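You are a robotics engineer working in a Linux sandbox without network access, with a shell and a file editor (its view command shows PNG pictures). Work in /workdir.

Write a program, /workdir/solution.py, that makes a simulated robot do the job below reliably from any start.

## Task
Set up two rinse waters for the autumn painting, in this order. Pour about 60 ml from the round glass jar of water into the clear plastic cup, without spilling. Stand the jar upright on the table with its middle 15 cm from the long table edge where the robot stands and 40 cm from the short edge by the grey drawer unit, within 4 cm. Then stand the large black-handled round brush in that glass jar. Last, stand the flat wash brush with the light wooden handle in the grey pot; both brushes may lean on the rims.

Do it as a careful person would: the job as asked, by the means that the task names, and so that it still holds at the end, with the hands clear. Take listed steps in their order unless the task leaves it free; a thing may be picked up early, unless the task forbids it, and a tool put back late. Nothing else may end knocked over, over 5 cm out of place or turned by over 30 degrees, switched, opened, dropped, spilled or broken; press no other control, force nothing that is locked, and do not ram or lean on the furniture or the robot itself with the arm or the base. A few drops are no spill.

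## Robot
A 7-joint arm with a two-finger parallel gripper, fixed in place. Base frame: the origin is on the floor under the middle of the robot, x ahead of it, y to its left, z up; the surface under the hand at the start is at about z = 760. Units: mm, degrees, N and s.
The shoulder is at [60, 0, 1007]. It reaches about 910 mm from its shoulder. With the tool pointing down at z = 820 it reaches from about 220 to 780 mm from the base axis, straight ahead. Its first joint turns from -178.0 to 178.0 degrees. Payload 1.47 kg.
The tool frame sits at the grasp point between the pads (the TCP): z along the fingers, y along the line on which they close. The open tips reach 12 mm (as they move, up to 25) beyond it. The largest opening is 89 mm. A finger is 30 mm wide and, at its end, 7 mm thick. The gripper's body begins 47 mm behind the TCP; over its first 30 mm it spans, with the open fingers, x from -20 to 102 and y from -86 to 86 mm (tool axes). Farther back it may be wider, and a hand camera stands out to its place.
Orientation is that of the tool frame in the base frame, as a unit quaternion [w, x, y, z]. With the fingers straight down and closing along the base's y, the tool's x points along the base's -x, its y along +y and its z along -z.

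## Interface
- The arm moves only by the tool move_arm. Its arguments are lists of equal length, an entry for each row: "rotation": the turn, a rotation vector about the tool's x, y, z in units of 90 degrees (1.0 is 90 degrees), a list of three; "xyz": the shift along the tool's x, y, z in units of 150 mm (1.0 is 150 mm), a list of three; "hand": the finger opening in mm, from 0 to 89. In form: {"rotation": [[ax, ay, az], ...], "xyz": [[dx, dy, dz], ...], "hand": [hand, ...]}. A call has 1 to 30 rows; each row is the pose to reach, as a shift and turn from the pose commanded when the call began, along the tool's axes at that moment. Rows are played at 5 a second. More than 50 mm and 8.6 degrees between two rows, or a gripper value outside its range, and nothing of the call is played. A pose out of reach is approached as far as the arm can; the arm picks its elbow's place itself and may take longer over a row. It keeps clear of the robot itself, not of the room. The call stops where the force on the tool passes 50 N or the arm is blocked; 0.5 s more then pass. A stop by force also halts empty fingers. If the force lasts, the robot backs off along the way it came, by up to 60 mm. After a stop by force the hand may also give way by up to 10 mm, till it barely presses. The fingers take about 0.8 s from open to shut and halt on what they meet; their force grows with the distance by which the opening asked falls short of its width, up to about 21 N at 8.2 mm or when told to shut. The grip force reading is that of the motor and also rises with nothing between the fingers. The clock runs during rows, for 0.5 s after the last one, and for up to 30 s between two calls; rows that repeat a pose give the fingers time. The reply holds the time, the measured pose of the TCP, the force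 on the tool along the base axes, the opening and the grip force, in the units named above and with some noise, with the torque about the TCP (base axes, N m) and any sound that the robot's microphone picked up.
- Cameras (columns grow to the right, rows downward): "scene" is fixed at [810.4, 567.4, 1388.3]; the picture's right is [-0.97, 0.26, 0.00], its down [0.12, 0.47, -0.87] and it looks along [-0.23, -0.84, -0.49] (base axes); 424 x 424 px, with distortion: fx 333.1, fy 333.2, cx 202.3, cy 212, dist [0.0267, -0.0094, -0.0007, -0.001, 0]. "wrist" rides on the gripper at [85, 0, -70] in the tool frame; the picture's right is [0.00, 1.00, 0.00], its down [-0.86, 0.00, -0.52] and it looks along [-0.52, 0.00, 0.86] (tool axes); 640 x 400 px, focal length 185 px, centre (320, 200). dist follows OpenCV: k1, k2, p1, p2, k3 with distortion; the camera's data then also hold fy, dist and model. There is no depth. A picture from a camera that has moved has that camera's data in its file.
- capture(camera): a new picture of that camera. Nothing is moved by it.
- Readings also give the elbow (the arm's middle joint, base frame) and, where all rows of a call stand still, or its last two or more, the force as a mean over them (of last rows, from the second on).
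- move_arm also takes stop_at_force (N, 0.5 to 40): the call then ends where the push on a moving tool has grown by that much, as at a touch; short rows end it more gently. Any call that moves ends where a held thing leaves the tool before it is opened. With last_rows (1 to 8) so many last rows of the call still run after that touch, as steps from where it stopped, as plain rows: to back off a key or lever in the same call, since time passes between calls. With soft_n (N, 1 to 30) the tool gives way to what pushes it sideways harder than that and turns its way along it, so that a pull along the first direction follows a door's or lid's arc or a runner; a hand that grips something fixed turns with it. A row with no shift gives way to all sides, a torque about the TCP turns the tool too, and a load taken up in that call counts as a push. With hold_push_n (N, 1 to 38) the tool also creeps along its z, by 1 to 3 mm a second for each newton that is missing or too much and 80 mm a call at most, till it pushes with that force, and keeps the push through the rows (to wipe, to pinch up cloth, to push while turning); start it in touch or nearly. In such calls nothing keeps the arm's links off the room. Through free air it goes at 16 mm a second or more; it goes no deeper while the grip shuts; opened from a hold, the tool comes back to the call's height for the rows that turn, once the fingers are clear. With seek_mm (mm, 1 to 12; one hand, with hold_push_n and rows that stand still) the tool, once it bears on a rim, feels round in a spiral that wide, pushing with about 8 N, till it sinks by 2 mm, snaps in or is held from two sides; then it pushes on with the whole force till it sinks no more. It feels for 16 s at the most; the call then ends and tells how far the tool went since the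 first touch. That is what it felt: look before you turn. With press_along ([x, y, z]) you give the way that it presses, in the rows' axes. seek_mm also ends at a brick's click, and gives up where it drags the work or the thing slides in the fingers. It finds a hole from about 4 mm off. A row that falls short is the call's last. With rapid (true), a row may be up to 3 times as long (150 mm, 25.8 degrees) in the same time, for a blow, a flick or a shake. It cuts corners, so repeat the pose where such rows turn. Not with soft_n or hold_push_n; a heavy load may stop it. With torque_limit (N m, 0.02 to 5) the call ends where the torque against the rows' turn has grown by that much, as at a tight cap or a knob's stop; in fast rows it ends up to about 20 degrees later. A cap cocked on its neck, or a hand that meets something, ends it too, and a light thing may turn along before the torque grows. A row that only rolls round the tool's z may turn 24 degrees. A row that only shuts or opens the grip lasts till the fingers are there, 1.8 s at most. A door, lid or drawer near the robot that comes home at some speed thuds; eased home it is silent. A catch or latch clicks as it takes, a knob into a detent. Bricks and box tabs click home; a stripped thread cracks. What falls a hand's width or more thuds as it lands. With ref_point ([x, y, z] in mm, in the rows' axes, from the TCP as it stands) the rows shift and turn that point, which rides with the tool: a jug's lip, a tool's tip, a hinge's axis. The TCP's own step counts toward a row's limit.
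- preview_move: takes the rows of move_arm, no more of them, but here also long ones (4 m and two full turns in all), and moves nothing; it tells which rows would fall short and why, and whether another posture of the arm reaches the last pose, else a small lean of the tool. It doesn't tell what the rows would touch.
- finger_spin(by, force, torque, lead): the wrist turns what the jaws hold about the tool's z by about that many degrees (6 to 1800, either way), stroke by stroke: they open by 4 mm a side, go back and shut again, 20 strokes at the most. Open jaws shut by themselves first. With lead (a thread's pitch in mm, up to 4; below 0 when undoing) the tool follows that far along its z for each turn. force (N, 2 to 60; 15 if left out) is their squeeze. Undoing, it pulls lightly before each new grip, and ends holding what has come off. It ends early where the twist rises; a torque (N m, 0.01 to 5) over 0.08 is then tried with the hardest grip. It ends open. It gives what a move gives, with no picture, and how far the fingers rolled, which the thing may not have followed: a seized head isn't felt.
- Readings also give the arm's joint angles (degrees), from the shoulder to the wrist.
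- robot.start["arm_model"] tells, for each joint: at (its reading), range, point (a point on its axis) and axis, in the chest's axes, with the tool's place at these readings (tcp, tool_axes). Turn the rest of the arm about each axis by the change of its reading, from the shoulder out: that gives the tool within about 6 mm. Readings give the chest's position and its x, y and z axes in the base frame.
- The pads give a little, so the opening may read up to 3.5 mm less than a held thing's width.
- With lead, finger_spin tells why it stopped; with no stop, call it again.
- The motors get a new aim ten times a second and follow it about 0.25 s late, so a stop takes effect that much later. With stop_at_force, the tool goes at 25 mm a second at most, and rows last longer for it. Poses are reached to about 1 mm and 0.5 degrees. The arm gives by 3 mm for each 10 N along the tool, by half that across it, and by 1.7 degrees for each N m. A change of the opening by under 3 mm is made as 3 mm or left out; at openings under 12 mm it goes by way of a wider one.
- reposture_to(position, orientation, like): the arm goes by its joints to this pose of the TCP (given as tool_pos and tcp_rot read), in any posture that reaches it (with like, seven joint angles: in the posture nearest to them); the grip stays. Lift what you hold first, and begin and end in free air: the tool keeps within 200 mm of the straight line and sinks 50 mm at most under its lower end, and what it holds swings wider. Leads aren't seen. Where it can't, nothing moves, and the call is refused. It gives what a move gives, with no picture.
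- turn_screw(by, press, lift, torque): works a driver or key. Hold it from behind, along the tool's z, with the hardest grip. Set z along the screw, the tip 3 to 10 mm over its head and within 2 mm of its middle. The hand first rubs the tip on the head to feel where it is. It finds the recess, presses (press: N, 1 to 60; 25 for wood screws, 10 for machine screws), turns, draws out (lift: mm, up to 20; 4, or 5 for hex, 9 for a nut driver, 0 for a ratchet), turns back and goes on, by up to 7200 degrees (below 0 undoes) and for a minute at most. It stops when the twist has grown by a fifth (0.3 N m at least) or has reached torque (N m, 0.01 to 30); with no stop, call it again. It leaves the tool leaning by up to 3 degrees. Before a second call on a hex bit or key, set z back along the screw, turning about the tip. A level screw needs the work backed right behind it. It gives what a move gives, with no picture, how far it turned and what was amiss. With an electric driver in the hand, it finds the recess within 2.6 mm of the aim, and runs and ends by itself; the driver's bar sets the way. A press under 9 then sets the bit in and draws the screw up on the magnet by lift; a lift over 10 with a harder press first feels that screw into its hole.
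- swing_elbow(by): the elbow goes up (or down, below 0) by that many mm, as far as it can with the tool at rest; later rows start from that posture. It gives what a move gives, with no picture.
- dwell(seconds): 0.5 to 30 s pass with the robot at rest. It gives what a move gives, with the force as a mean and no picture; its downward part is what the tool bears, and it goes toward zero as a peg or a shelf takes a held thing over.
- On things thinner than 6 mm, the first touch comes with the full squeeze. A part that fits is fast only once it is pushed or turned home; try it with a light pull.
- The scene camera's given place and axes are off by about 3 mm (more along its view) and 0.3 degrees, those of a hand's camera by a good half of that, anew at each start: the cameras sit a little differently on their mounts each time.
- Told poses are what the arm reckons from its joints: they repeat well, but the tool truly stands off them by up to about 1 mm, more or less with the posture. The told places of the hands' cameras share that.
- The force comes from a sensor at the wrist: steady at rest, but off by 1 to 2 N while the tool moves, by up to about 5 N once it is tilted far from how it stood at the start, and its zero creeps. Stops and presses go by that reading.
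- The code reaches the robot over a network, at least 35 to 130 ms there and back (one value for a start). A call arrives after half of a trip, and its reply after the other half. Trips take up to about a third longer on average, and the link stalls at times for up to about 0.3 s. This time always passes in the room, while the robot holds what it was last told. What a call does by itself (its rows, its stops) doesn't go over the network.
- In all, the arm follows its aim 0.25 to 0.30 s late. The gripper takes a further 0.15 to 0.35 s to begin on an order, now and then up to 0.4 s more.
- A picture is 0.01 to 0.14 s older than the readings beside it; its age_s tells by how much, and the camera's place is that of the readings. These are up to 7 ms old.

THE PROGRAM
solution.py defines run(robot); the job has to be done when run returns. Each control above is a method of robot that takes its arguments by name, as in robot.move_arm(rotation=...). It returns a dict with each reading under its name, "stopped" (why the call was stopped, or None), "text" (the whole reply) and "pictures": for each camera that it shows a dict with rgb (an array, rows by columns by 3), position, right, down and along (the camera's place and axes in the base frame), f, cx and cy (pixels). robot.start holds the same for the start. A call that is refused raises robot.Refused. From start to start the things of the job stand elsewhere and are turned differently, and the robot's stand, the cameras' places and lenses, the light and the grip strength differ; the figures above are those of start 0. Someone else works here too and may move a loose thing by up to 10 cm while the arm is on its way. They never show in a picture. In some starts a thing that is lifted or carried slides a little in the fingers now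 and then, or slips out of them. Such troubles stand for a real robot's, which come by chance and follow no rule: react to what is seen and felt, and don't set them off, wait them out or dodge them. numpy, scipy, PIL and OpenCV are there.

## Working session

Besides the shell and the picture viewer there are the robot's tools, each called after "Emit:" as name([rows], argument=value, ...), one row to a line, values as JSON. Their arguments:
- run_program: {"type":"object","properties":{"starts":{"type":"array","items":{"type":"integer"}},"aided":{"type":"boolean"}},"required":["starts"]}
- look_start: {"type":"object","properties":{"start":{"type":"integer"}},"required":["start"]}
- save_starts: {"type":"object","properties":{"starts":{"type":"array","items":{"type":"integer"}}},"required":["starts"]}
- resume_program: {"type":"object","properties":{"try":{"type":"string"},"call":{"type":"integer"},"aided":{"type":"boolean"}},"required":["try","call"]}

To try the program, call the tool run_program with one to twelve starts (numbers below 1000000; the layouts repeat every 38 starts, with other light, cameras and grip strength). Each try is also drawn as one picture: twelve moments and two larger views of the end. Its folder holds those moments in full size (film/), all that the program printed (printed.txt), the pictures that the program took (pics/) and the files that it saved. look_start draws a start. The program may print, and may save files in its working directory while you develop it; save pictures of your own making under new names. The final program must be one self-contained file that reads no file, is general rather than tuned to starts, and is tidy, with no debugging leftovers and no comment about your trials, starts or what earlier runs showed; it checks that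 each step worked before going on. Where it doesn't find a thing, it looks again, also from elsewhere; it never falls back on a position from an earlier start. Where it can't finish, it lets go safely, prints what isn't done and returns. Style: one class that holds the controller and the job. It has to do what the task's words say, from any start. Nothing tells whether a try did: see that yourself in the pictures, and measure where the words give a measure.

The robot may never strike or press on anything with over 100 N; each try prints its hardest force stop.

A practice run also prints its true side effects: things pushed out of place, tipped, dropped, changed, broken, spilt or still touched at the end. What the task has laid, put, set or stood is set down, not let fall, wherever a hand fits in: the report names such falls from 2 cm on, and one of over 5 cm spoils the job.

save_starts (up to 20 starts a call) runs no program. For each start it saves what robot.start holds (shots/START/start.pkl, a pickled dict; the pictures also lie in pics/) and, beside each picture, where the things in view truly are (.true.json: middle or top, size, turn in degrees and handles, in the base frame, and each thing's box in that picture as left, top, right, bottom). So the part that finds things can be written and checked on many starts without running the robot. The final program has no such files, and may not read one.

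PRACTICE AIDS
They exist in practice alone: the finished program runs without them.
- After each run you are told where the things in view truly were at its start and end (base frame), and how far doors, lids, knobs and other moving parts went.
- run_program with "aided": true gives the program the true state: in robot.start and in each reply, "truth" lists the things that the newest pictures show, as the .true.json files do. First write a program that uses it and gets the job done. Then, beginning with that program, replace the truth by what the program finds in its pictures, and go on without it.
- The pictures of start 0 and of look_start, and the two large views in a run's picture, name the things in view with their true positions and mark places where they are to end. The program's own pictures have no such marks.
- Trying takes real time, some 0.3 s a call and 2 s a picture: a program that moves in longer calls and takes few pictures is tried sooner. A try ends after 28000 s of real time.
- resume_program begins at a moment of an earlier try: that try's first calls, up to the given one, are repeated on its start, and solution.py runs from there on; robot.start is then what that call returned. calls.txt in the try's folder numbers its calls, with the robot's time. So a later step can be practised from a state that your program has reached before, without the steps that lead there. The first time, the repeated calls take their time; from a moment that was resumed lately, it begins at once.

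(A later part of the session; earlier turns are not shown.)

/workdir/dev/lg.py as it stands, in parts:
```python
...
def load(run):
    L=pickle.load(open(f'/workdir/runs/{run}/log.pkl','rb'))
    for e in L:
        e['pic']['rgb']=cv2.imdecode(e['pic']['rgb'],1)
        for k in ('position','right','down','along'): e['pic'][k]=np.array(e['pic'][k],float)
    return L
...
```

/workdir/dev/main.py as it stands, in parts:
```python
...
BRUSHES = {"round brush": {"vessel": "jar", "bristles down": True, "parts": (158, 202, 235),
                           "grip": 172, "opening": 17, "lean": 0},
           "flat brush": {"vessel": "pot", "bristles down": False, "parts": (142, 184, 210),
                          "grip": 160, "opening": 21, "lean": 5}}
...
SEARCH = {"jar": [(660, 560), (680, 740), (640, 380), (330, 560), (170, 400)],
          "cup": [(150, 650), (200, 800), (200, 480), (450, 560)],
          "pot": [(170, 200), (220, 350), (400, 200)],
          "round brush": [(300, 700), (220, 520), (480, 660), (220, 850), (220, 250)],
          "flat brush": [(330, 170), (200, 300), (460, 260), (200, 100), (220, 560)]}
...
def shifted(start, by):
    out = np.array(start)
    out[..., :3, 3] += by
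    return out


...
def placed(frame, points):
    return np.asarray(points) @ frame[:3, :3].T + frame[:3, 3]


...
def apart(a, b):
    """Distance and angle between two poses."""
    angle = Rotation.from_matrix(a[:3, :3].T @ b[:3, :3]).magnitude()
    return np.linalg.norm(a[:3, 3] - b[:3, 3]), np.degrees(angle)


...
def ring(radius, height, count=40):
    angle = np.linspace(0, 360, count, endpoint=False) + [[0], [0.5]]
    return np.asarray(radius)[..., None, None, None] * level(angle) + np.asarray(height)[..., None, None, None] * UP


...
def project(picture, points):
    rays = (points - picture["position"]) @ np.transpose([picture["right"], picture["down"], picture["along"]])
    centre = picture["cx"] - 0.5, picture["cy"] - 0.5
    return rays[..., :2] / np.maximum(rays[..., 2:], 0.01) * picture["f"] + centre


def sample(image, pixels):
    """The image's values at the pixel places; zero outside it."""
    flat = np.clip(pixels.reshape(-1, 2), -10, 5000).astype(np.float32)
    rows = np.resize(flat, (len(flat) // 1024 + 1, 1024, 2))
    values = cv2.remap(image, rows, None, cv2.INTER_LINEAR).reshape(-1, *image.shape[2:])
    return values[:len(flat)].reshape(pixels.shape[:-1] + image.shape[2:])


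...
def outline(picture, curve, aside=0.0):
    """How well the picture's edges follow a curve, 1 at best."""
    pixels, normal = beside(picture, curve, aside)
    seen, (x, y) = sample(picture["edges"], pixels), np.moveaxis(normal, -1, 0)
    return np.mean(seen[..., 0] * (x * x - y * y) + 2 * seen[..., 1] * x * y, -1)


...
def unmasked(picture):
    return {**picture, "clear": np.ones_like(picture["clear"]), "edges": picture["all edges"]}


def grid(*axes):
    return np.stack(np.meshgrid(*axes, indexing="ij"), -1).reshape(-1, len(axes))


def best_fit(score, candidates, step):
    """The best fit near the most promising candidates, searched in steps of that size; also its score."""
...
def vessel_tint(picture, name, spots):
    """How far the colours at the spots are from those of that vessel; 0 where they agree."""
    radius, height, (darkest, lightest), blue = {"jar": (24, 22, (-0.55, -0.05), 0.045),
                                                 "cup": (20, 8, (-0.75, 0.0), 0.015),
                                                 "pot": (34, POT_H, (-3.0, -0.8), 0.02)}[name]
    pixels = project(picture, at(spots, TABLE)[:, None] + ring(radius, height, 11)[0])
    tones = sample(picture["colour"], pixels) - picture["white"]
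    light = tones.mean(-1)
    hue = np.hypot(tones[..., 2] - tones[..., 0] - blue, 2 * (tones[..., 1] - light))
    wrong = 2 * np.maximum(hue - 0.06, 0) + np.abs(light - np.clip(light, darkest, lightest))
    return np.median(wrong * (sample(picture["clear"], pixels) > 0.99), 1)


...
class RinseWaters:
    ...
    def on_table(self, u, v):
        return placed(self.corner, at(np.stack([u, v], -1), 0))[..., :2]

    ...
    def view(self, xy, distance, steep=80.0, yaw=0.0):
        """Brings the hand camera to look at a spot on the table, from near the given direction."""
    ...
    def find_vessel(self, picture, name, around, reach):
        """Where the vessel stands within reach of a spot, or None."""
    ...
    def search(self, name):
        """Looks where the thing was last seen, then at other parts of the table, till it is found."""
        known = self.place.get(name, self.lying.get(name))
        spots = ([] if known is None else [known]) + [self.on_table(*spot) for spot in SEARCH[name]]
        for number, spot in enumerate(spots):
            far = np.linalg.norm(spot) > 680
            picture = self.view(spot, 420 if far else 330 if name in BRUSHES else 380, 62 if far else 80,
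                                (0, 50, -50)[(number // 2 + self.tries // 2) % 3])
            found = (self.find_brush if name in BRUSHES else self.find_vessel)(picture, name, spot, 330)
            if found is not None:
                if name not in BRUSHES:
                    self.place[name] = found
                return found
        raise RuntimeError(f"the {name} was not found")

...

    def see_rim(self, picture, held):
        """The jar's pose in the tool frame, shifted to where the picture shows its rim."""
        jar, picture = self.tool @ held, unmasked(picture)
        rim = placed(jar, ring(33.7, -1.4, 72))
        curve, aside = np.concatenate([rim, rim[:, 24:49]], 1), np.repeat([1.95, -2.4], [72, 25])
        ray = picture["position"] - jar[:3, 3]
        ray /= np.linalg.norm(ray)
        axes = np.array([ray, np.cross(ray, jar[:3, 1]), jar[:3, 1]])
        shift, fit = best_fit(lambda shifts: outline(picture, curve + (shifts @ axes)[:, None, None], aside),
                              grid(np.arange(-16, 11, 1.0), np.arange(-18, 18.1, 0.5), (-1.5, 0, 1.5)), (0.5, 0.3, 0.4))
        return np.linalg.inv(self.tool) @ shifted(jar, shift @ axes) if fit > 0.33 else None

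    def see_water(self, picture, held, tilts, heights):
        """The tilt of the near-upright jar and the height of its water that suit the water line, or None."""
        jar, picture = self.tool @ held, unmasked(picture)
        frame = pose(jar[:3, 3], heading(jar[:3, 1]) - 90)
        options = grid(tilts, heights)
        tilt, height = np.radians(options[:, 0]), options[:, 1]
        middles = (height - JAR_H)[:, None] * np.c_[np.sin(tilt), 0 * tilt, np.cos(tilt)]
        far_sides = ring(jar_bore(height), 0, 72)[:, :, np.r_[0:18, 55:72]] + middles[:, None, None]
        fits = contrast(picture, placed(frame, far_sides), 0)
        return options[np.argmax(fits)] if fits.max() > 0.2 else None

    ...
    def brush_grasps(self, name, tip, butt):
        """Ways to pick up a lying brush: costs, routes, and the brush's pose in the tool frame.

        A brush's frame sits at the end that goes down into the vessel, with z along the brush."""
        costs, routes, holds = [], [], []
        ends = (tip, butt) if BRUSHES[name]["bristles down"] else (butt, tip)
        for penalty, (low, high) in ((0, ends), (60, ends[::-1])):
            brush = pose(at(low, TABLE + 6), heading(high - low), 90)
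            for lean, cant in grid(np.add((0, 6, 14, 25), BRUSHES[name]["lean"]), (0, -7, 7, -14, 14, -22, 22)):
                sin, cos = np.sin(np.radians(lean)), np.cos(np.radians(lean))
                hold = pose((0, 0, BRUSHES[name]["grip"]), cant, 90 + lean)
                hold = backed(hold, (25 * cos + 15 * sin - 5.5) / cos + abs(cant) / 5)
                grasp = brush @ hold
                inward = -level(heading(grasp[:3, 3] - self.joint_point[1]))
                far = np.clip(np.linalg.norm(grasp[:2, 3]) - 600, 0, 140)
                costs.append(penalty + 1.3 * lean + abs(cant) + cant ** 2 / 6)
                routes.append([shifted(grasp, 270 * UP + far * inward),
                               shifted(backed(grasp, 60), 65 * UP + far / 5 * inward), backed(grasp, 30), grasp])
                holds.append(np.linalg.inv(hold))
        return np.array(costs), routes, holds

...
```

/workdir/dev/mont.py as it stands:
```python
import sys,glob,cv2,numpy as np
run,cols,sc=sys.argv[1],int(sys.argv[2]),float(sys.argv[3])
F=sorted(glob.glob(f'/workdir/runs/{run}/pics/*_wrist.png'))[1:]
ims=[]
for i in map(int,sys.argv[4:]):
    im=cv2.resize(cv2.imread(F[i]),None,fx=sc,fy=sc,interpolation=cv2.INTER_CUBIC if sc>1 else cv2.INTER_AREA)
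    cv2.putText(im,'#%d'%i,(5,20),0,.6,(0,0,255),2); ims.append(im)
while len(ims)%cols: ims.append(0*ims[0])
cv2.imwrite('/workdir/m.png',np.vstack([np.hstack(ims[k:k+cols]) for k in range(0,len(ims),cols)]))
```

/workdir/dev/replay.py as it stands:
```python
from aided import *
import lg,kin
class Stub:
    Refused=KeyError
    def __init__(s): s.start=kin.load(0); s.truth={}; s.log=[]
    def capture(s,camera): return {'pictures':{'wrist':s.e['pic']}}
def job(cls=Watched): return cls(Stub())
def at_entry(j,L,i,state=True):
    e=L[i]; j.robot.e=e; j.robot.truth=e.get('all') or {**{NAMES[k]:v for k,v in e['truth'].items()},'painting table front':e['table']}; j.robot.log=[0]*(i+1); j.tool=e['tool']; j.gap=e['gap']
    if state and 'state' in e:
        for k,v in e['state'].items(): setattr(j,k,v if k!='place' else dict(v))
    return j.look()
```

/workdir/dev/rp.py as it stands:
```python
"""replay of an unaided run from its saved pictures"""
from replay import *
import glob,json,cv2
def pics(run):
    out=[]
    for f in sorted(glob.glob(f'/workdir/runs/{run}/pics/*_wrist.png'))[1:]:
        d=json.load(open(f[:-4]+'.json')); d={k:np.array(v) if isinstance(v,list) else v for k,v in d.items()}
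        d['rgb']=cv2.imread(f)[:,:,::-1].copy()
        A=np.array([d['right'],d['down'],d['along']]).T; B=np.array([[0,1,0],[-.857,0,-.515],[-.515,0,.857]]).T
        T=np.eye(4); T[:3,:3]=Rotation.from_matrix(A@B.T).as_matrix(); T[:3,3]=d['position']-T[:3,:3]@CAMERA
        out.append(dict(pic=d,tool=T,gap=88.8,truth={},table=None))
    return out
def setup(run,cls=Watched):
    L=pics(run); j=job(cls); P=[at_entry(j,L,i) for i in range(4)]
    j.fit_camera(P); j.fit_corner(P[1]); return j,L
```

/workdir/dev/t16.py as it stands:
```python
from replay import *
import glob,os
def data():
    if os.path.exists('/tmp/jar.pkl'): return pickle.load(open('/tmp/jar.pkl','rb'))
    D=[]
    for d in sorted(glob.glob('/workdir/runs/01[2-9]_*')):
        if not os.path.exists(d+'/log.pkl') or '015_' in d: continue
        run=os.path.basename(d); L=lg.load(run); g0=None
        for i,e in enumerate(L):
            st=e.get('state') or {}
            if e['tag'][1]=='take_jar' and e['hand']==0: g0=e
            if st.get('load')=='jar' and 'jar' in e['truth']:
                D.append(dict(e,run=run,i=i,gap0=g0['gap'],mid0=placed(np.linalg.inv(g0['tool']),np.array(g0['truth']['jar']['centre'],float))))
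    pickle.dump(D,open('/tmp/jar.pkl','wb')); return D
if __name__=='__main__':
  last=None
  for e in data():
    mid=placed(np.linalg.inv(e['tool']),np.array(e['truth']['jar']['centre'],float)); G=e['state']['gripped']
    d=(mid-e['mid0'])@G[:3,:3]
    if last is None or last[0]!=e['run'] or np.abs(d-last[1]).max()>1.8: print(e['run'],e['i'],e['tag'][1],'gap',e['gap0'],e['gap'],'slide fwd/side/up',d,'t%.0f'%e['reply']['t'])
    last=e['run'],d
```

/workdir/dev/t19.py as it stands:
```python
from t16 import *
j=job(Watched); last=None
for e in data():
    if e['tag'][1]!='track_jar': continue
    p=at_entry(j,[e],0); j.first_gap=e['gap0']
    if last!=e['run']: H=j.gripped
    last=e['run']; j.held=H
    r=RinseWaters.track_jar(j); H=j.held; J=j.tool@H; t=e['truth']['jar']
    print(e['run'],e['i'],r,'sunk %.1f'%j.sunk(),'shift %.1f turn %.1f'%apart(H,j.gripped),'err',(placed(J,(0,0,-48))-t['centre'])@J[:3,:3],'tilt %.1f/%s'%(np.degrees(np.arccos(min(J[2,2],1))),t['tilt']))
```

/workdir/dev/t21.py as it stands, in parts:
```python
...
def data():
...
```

View /workdir/m.png

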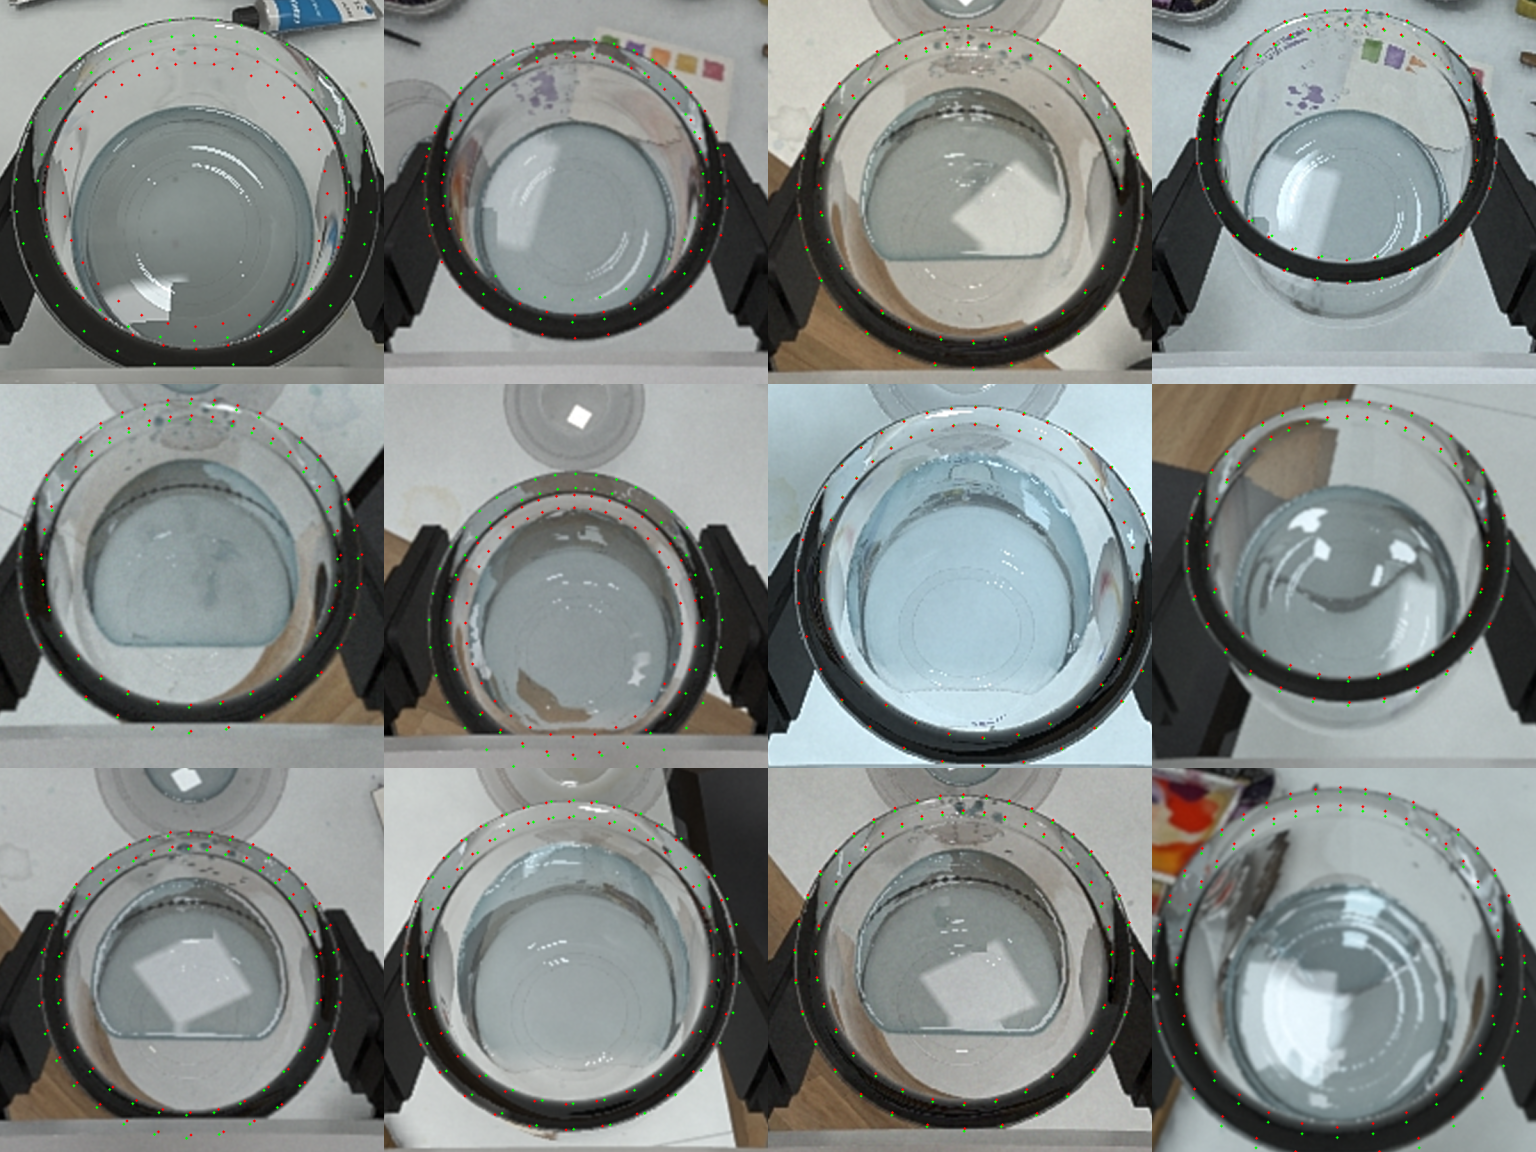

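```bash
cd /workdir/dev; cat > t22.py <<'E'
from t21 import *
D=data(); j=job(Watched)
def rim(j,picture,held,w,thr=.9):
    jar, picture = j.tool @ held, unmasked(picture)
    rim = placed(jar, ring(33.7, -1.4, 72))
    curve, aside = np.concatenate([rim, rim[:, 24:49]], 1), np.repeat([1.95, -2.4], [72, 25])
    ray = picture["position"] - jar[:3, 3]
    ray /= np.linalg.norm(ray)
    axes = np.array([ray, np.cross(ray, jar[:3, 1]), jar[:3, 1]])
    dark=np.tanh((picture["white"][1]-thr-picture["colour"][...,1])/.2).astype(np.float32)
    def score(shifts):
        moves=(shifts@axes)[:,None]
        return outline(picture,curve+moves[:,None],aside)+w*(sample(dark,project(picture,rim[0,np.r_[19:30,43:54]]+moves)).mean(1)-1)
    shift, fit = best_fit(score,grid(np.arange(-16, 11, 1.0), np.arange(-18, 18.1, 0.5), (-1.5, 0, 1.5)), (0.5, 0.3, 0.4))
    return np.linalg.inv(j.tool) @ shifted(jar, shift @ axes),fit
R=[]
for e in D:
    p=at_entry(j,[e],0); sunk=3.1*(e['gap0']-e['gap'])
    if sunk>22: continue
    row=[]
    for w in (0,.15):
        h,f=rim(j,p,e['H'],w); row+=[apart(h,e['H'])[0],f]
    R.append(row)
    if max(row[::2])>4 or row[3]<.42: print(e['run'],e['i'],e['kind'],'sunk %.0f'%sunk,np.round(row,2).tolist())
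R=np.array(R); print(len(R),np.percentile(R,[0,5,50,95,100],axis=0).round(2).tolist())
E
python3 t22.py
```

```text
016_start0 14 held sunk 12 [16.57, 0.54, 1.6, 0.52]
016_start0 15 held sunk 16 [17.47, 0.55, 1.47, 0.48]
016_start0 16 held sunk 16 [15.45, 0.5, 3.27, 0.38]
016_start0 17 held sunk 16 [17.58, 0.52, 0.89, 0.41]
016_start0 18 held sunk 16 [17.37, 0.47, 0.48, 0.41]
016_start0 19 held sunk 20 [17.48, 0.5, 0.97, 0.4]
016_start31 13 held sunk 19 [14.0, 0.4, 10.3, 0.35]
017_start0 15 held sunk 6 [9.96, 0.47, 9.96, 0.47]
017_start0 16 held sunk 6 [16.99, 0.58, 1.38, 0.57]
017_start0 17 held sunk 6 [16.91, 0.59, 1.5, 0.57]
017_start0 18 held sunk 6 [16.27, 0.57, 1.23, 0.56]
017_start0 19 held sunk 6 [16.48, 0.56, 0.95, 0.55]
8108 8 take sunk 0 [14.0, 0.52, 2.02, 0.48]
8108 13 take sunk 0 [14.41, 0.52, 1.29, 0.51]
224 [[0.14, 0.4, 0.16, 0.35], [0.41, 0.51, 0.41, 0.5], [1.06, 0.58, 1.03, 0.58], [14.0, 0.64, 2.09, 0.64], [17.58, 0.67, 10.3, 0.67]]
```

```bash
cd /workdir/dev; cp main.py main_v4.py; python3 - <<'E'
s=open('main.py').read()
def rep(a,b):
    global s
    assert s.count(a)==1,(s.count(a),a)
    s=s.replace(a,b)
a=s.index('    def see_rim('); b=s.index('    def see_water(')
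s=s[:a]+'''    def see_rim(self, picture, held):
        """The jar's pose in the tool frame, shifted to where the picture shows its rim; or None.

        The near half of the rim shows as a black band."""
        jar, picture = self.tool @ held, unmasked(picture)
        rim = placed(jar, ring(33.7, -1.4, 72))
        curve, aside = np.concatenate([rim, rim[:, 24:49]], 1), np.repeat([1.95, -2.4], [72, 25])
        pale = 1 + np.tanh((picture["colour"][..., 1] - picture["white"][1] + 0.9) / 0.2)
        ray = picture["position"] - jar[:3, 3]
        ray /= np.linalg.norm(ray)
        axes = np.array([ray, np.cross(ray, jar[:3, 1]), jar[:3, 1]])

        def score(shifts):
            curves = curve + (shifts @ axes)[:, None, None]
            band = project(picture, curves[:, 0, np.r_[19:30, 43:54]])
            return outline(picture, curves, aside) - 0.15 * sample(pale, band).mean(1)

        shifts = grid(np.arange(-16, 11, 1.0), np.arange(-18, 18.1, 0.5), (-1.5, 0, 1.5))
        shift, fit = best_fit(score, shifts, (0.5, 0.3, 0.4))
        return np.linalg.inv(self.tool) @ shifted(jar, shift @ axes) if fit > 0.33 else None

'''+s[b:]
rep('''    wrong = 2 * np.maximum(hue - 0.06, 0) + np.abs(light - np.clip(light, darkest, lightest))
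''','''    glare = (light > 0.1) & (name != "pot")
    wrong = 2 * np.maximum(hue - 0.06, 0) + np.abs(light - np.clip(light, darkest, lightest)) * ~glare
''')
rep('''            far = np.linalg.norm(spot) > 680
            picture = self.view(spot, 420 if far else 330 if name in BRUSHES else 380, 62 if far else 80,
                                (0, 50, -50)[(number // 2 + self.tries // 2) % 3])
''','''            far = np.linalg.norm(spot) > 680
            picture = self.view(spot, 420 if far else 330 if name in BRUSHES else 380, 62 if far or number % 2 else 80,
                                (0, 50, -50)[(number // 2 + self.tries // 2) % 3])
''')
rep('''        spots = ([] if known is None else [known]) + [self.on_table(*spot) for spot in SEARCH[name]]
''','''        spots = ([] if known is None else [known] * 2) + [self.on_table(*spot) for spot in SEARCH[name]]
''')
open('main.py','w').write(s)
E
cat > t23.py <<'E'
from rp import *
import main_v4,os
j,L=setup('020_start8569')
for i in (16,22): p=at_entry(j,L,i); print(j.find_vessel(p,'jar',np.array([340,330.]),330))
j=job(RinseWaters); new=main.vessel_tint; n=0; R=[]
for d in sorted(glob.glob('/workdir/runs/01[6-9]_*')):
    L=lg.load(os.path.basename(d))
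    for i,e in enumerate(L):
        if e['tag'][1]!='view' or i%2 and i>5: continue
        p=at_entry(j,L,i); c=(p['position']+p['along']*(800-p['position'][2])/p['along'][2])[:2]+(60,0)
        for name in ('jar','cup'):
            row=[]
            for f in (main_v4.vessel_tint,new):
                main.vessel_tint=f; FITS.append(0); r=j.find_vessel(p,name,c,330); t=e['truth'].get(name)
                row+=[-1 if r is None else 999 if not t else np.linalg.norm(r-t['centre'][:2]),FITS[-1]]
            if row[0]>10 or row[2]>10 or (row[0]<0)!=(row[2]<0): print(os.path.basename(d),i,name,np.round(row,2).tolist(),r,flush=True)
            R.append(row)
print(len(R))
E
timeout 570 python3 t23.py
```

```text
cam [ 2.2 -0.5 -2.5] 0.57; jar #16 -1 0.76; [339.3 330.2]
jar #22 -1 0.75; [339.4 330. ]
016_start11 24 cup [643.12, 0.34, 643.12, 0.34] [ 274.2 -540.8]
019_start1142 16 cup [323.35, 0.36, 323.35, 0.36] [ 423.1 -233.3]
019_start1142 26 cup [399.78, 0.36, 399.78, 0.36] [ 428.6 -311.2]
019_start1142 40 cup [411.07, 0.31, 411.07, 0.31] [ 381.8 -314.6]
019_start2058 4 cup [610.12, 0.3, -1.0, 0.28] None
150
```

```bash
cd /workdir/dev; tail -48 ../runs/020_start8454/calls.txt | tr '\n' ';'; ls ../runs/020_start8454/pics/*_wrist.png | wc -l; python3 mont.py 020_start8454 3 .8 -11 -10 -9 -8 -7 -6 -5 -4 -1
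```

```text
92 193.3 s move_arm;93 197.0 s move_arm;94 197.1 s capture;95 200.8 s move_arm;96 200.8 s capture;97 202.7 s move_arm;98 204.6 s move_arm;99 208.3 s move_arm;100 209.9 s move_arm;101 210.0 s capture;102 211.7 s move_arm;103 211.8 s capture;104 213.2 s move_arm;105 215.1 s move_arm;106 216.3 s move_arm;107 217.4 s move_arm;108 218.9 s move_arm;109 220.5 s move_arm;110 222.2 s move_arm;111 224.2 s move_arm;112 225.8 s move_arm;113 229.6 s move_arm;114 229.7 s capture;115 232.3 s move_arm;116 235.8 s move_arm;117 238.0 s move_arm;118 238.1 s capture;119 240.1 s move_arm;120 240.2 s capture;121 241.8 s move_arm;122 243.8 s move_arm;123 245.1 s move_arm;124 246.1 s move_arm;125 247.3 s move_arm;126 251.2 s move_arm;127 254.9 s move_arm;128 255.0 s capture;129 257.5 s move_arm;130 257.6 s capture;131 260.3 s move_arm;132 260.4 s capture;133 262.9 s move_arm;134 264.5 s move_arm;135 265.9 s move_arm;136 267.2 s move_arm;137 268.6 s move_arm;138 271.8 s move_arm;139 271.9 s capture;38
```

View /workdir/m.png

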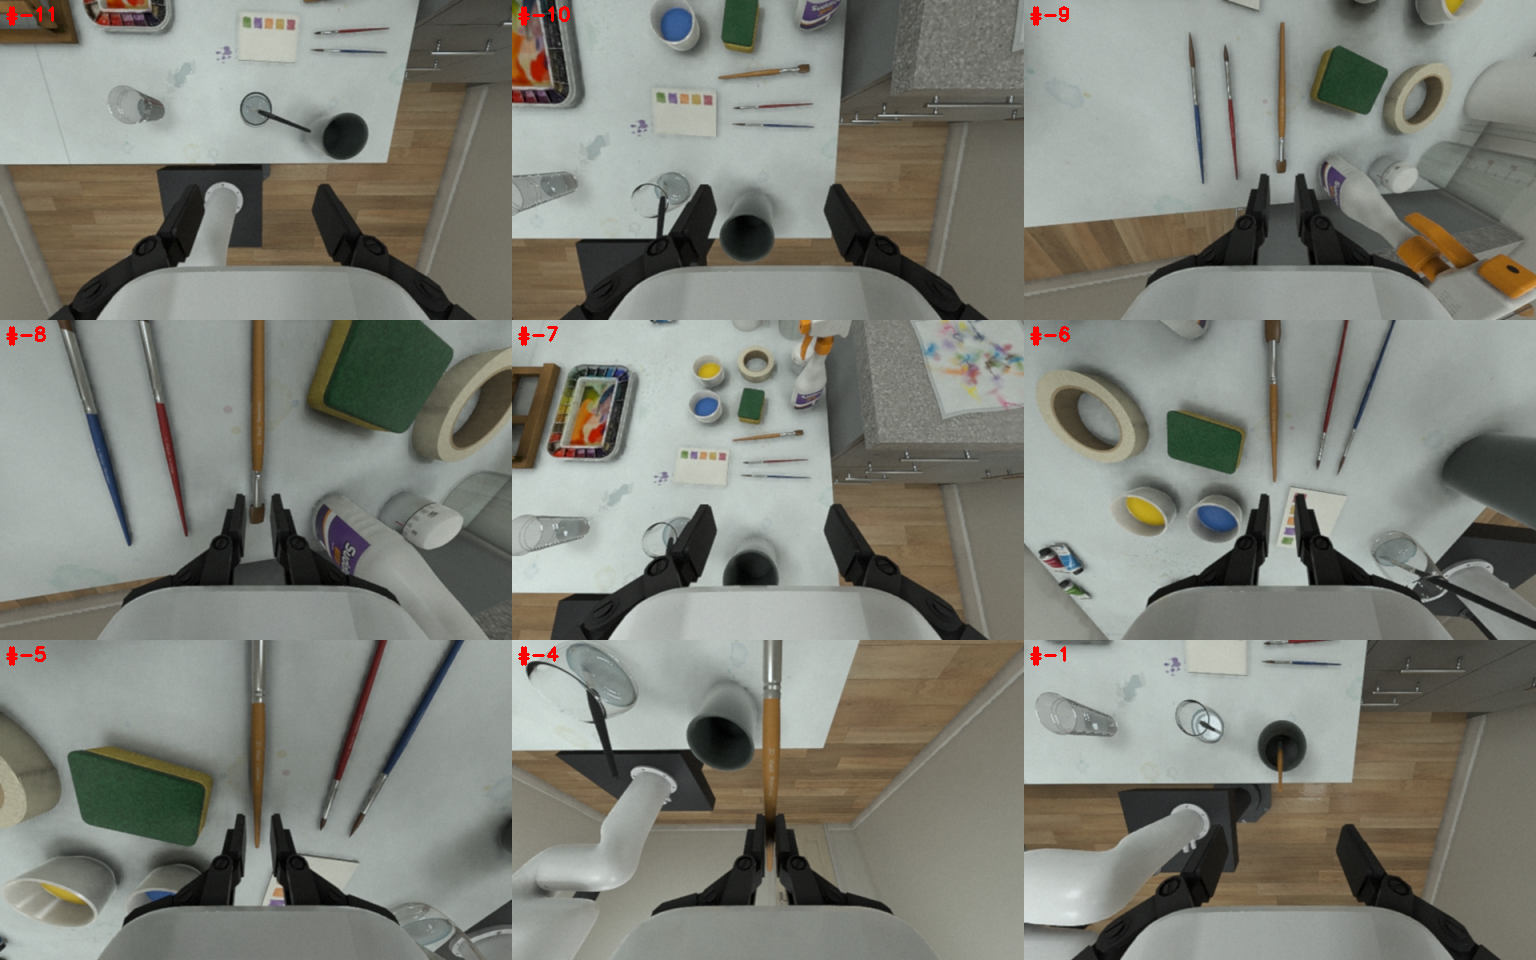

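```bash
cd /workdir; cat > solution.py <<'E'
def run(robot):
    print({k:v for k,v in robot.start.items() if k in ('t','tool_pos','tcp_rot','finger_gap','grasp_force','contact_force','stopped')})
    robot.capture(camera="wrist"); robot.capture(camera="scene")
E
```

```text
(no output)
```

Emit:
resume_program(try="020_start8454", call=108, aided=true)

```text
start 8454: the program ran to its end; ended at 219 s after 2 calls; force stops 0; side effects: brush wash is still touched; picture: runs/021_start8454/film.png
truly, at the start (base frame, mm): glass water jar middle [937.0, 50.0, 808.0], turned 138.0 degrees; clear plastic cup middle [348.0, 177.0, 808.0], turned 134.0 degrees; painting table front top [325.0, 380.0, 760.0], turned -90.0 degrees; large round brush middle [517.0, 225.0, 766.0], turned 82.0 degrees; flat wash brush middle [607.0, -328.0, 766.0], turned -84.0 degrees; grey brush pot middle [278.0, -299.0, 820.0], turned 155.0 degrees; rigger brush middle [490.0, -350.0, 763.0], turned 88.0 degrees; fine round brush middle [535.0, -350.0, 763.0], turned 93.0 degrees; water spray bottle trigger middle [709.0, -401.0, 940.0], turned to -0.0 degrees (shut 0.0, open 20.0)
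truly, at the end (base frame, mm): glass water jar middle [339.0, -109.0, 808.0], turned -114.0 degrees; clear plastic cup middle [348.0, 177.0, 808.0], turned 134.0 degrees; painting table front top [325.0, 380.0, 760.0], turned -90.0 degrees; large round brush middle [325.0, -137.0, 865.0], turned 62.0 degrees; flat wash brush middle [610.0, -329.0, 766.0], turned -84.0 degrees; grey brush pot middle [278.0, -299.0, 820.0], turned 155.0 degrees; fine round brush middle [535.0, -350.0, 763.0], turned 93.0 degrees; rigger brush middle [490.0, -350.0, 763.0], turned 88.0 degrees; water spray bottle middle [720.0, -430.0, 872.0], turned -70.0 degrees; sponge middle [700.0, -280.0, 776.0]; water spray bottle trigger middle [709.0, -401.0, 940.0], turned to -0.0 degrees (shut 0.0, open 20.0); dial middle [850.0, -430.0, 808.0], turned to 0.0 degrees (shut 0.0, open 355.0); kitchen timer middle [850.0, -430.0, 777.0], turned -80.0 degrees; blue wash dish middle [690.0, -150.0, 781.0], turned -90.0 degrees; masking tape middle [850.0, -290.0, 772.0], turned -90.0 degrees; colour swatch panel middle [520.0, -140.0, 762.0], turned -93.0 degrees
truly, parts that move: water spray bottle trigger turns from 0 (shut) to 20 (open) degrees: -0 at the start, -0 to -0 on the way, -0 at the end; easel frame turns from 33 (shut) to 60 (open) degrees: 33.2 at the start, 33.2 to 33.2 on the way, 33.2 at the end; easel top clamp slides from 0 (shut) to 85 (open) mm: -0 at the start, -0 to -0 on the way, -0 at the end; easel prop turns from 0 (shut) to -30 (open) degrees: 0.2 at the start, 0.2 to 0.2 on the way, 0.2 at the end; dial turns from 0 (shut) to 355 (open) degrees: 0 at the start, 0 to 0 on the way, 0 at the end
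{'stopped': None, 't': 218.9, 'tool_pos': [607.9, -390.8, 792.9], 'tcp_rot': [0.053, 0.657, 0.742, 0.119], 'contact_force': [-1.1, -0.3, 5.1], 'finger_gap': 0.0, 'grasp_force': 22.3}
```

```bash
cd /workdir; cp dev/main.py solution.py; ls runs/021_start8454/pics; python3 - <<'E'
import cv2,glob,numpy as np
F=sorted(glob.glob('/workdir/runs/021_start8454/pics/*.png'))
w=cv2.imread([f for f in F if 'wrist' in f][-1]); s=cv2.imread([f for f in F if 'scene' in f][-1])
a=cv2.resize(w[100:400,170:470],None,fx=2.5,fy=2.5,interpolation=cv2.INTER_CUBIC); b=cv2.resize(s[100:288,0:188],(750,750),interpolation=cv2.INTER_CUBIC)
cv2.imwrite('/workdir/m.png',np.hstack([a,b]))
from scipy.spatial.transform import Rotation as R
print(R.from_quat([0.657,0.742,0.119,0.053]).as_matrix().round(2))
E
```

```text
133_wrist.json
133_wrist.png
134_scene.json
134_scene.png
[[-0.13  0.96  0.24]
 [ 0.99  0.11  0.11]
 [ 0.08  0.25 -0.97]]
```

View /workdir/m.png

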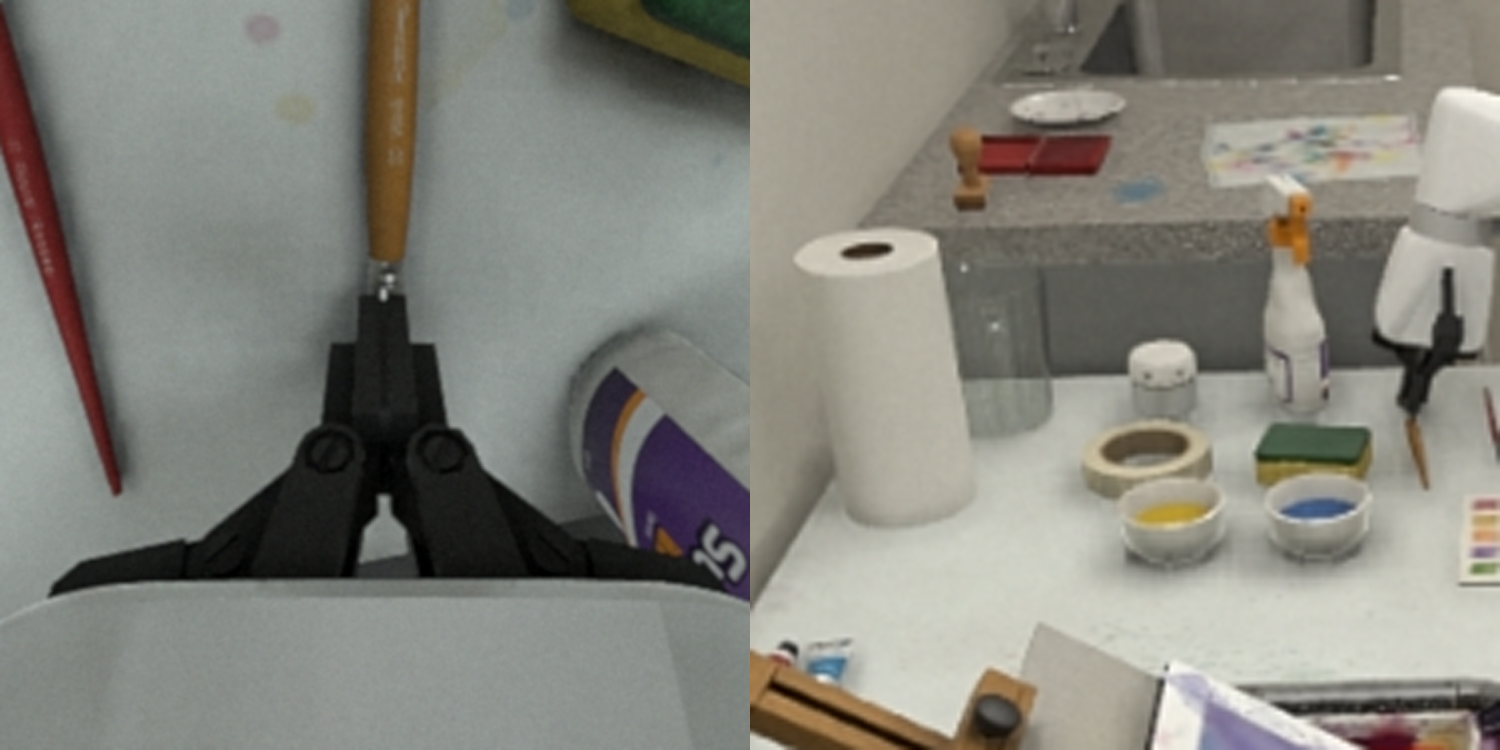

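```bash
cd /workdir/dev; python3 - <<'E'
s=open('main.py').read()
a="costs.append(penalty + 1.3 * lean + abs(cant) + cant ** 2 / 6)"
assert s.count(a)==1
s=s.replace(a,"costs.append(penalty + 1.3 * lean + abs(cant) + cant ** 2 / 6 * (1 + self.tries))")
open('main.py','w').write(s)
E
awk 'length>120{print FILENAME": "FNR": "length}' main.py; cp main.py ../solution.py; python3 t19.py | grep -c True; python3 -c "
print([38*k+l for k,l in zip(range(2001,9999,611),[23,24,25,26,29,32,33,36,37,9,15,28])])"
```

```text
30
[76061, 99280, 122499, 145718, 168939, 192160, 215379, 238600, 261819, 285009, 308233, 331464]
```

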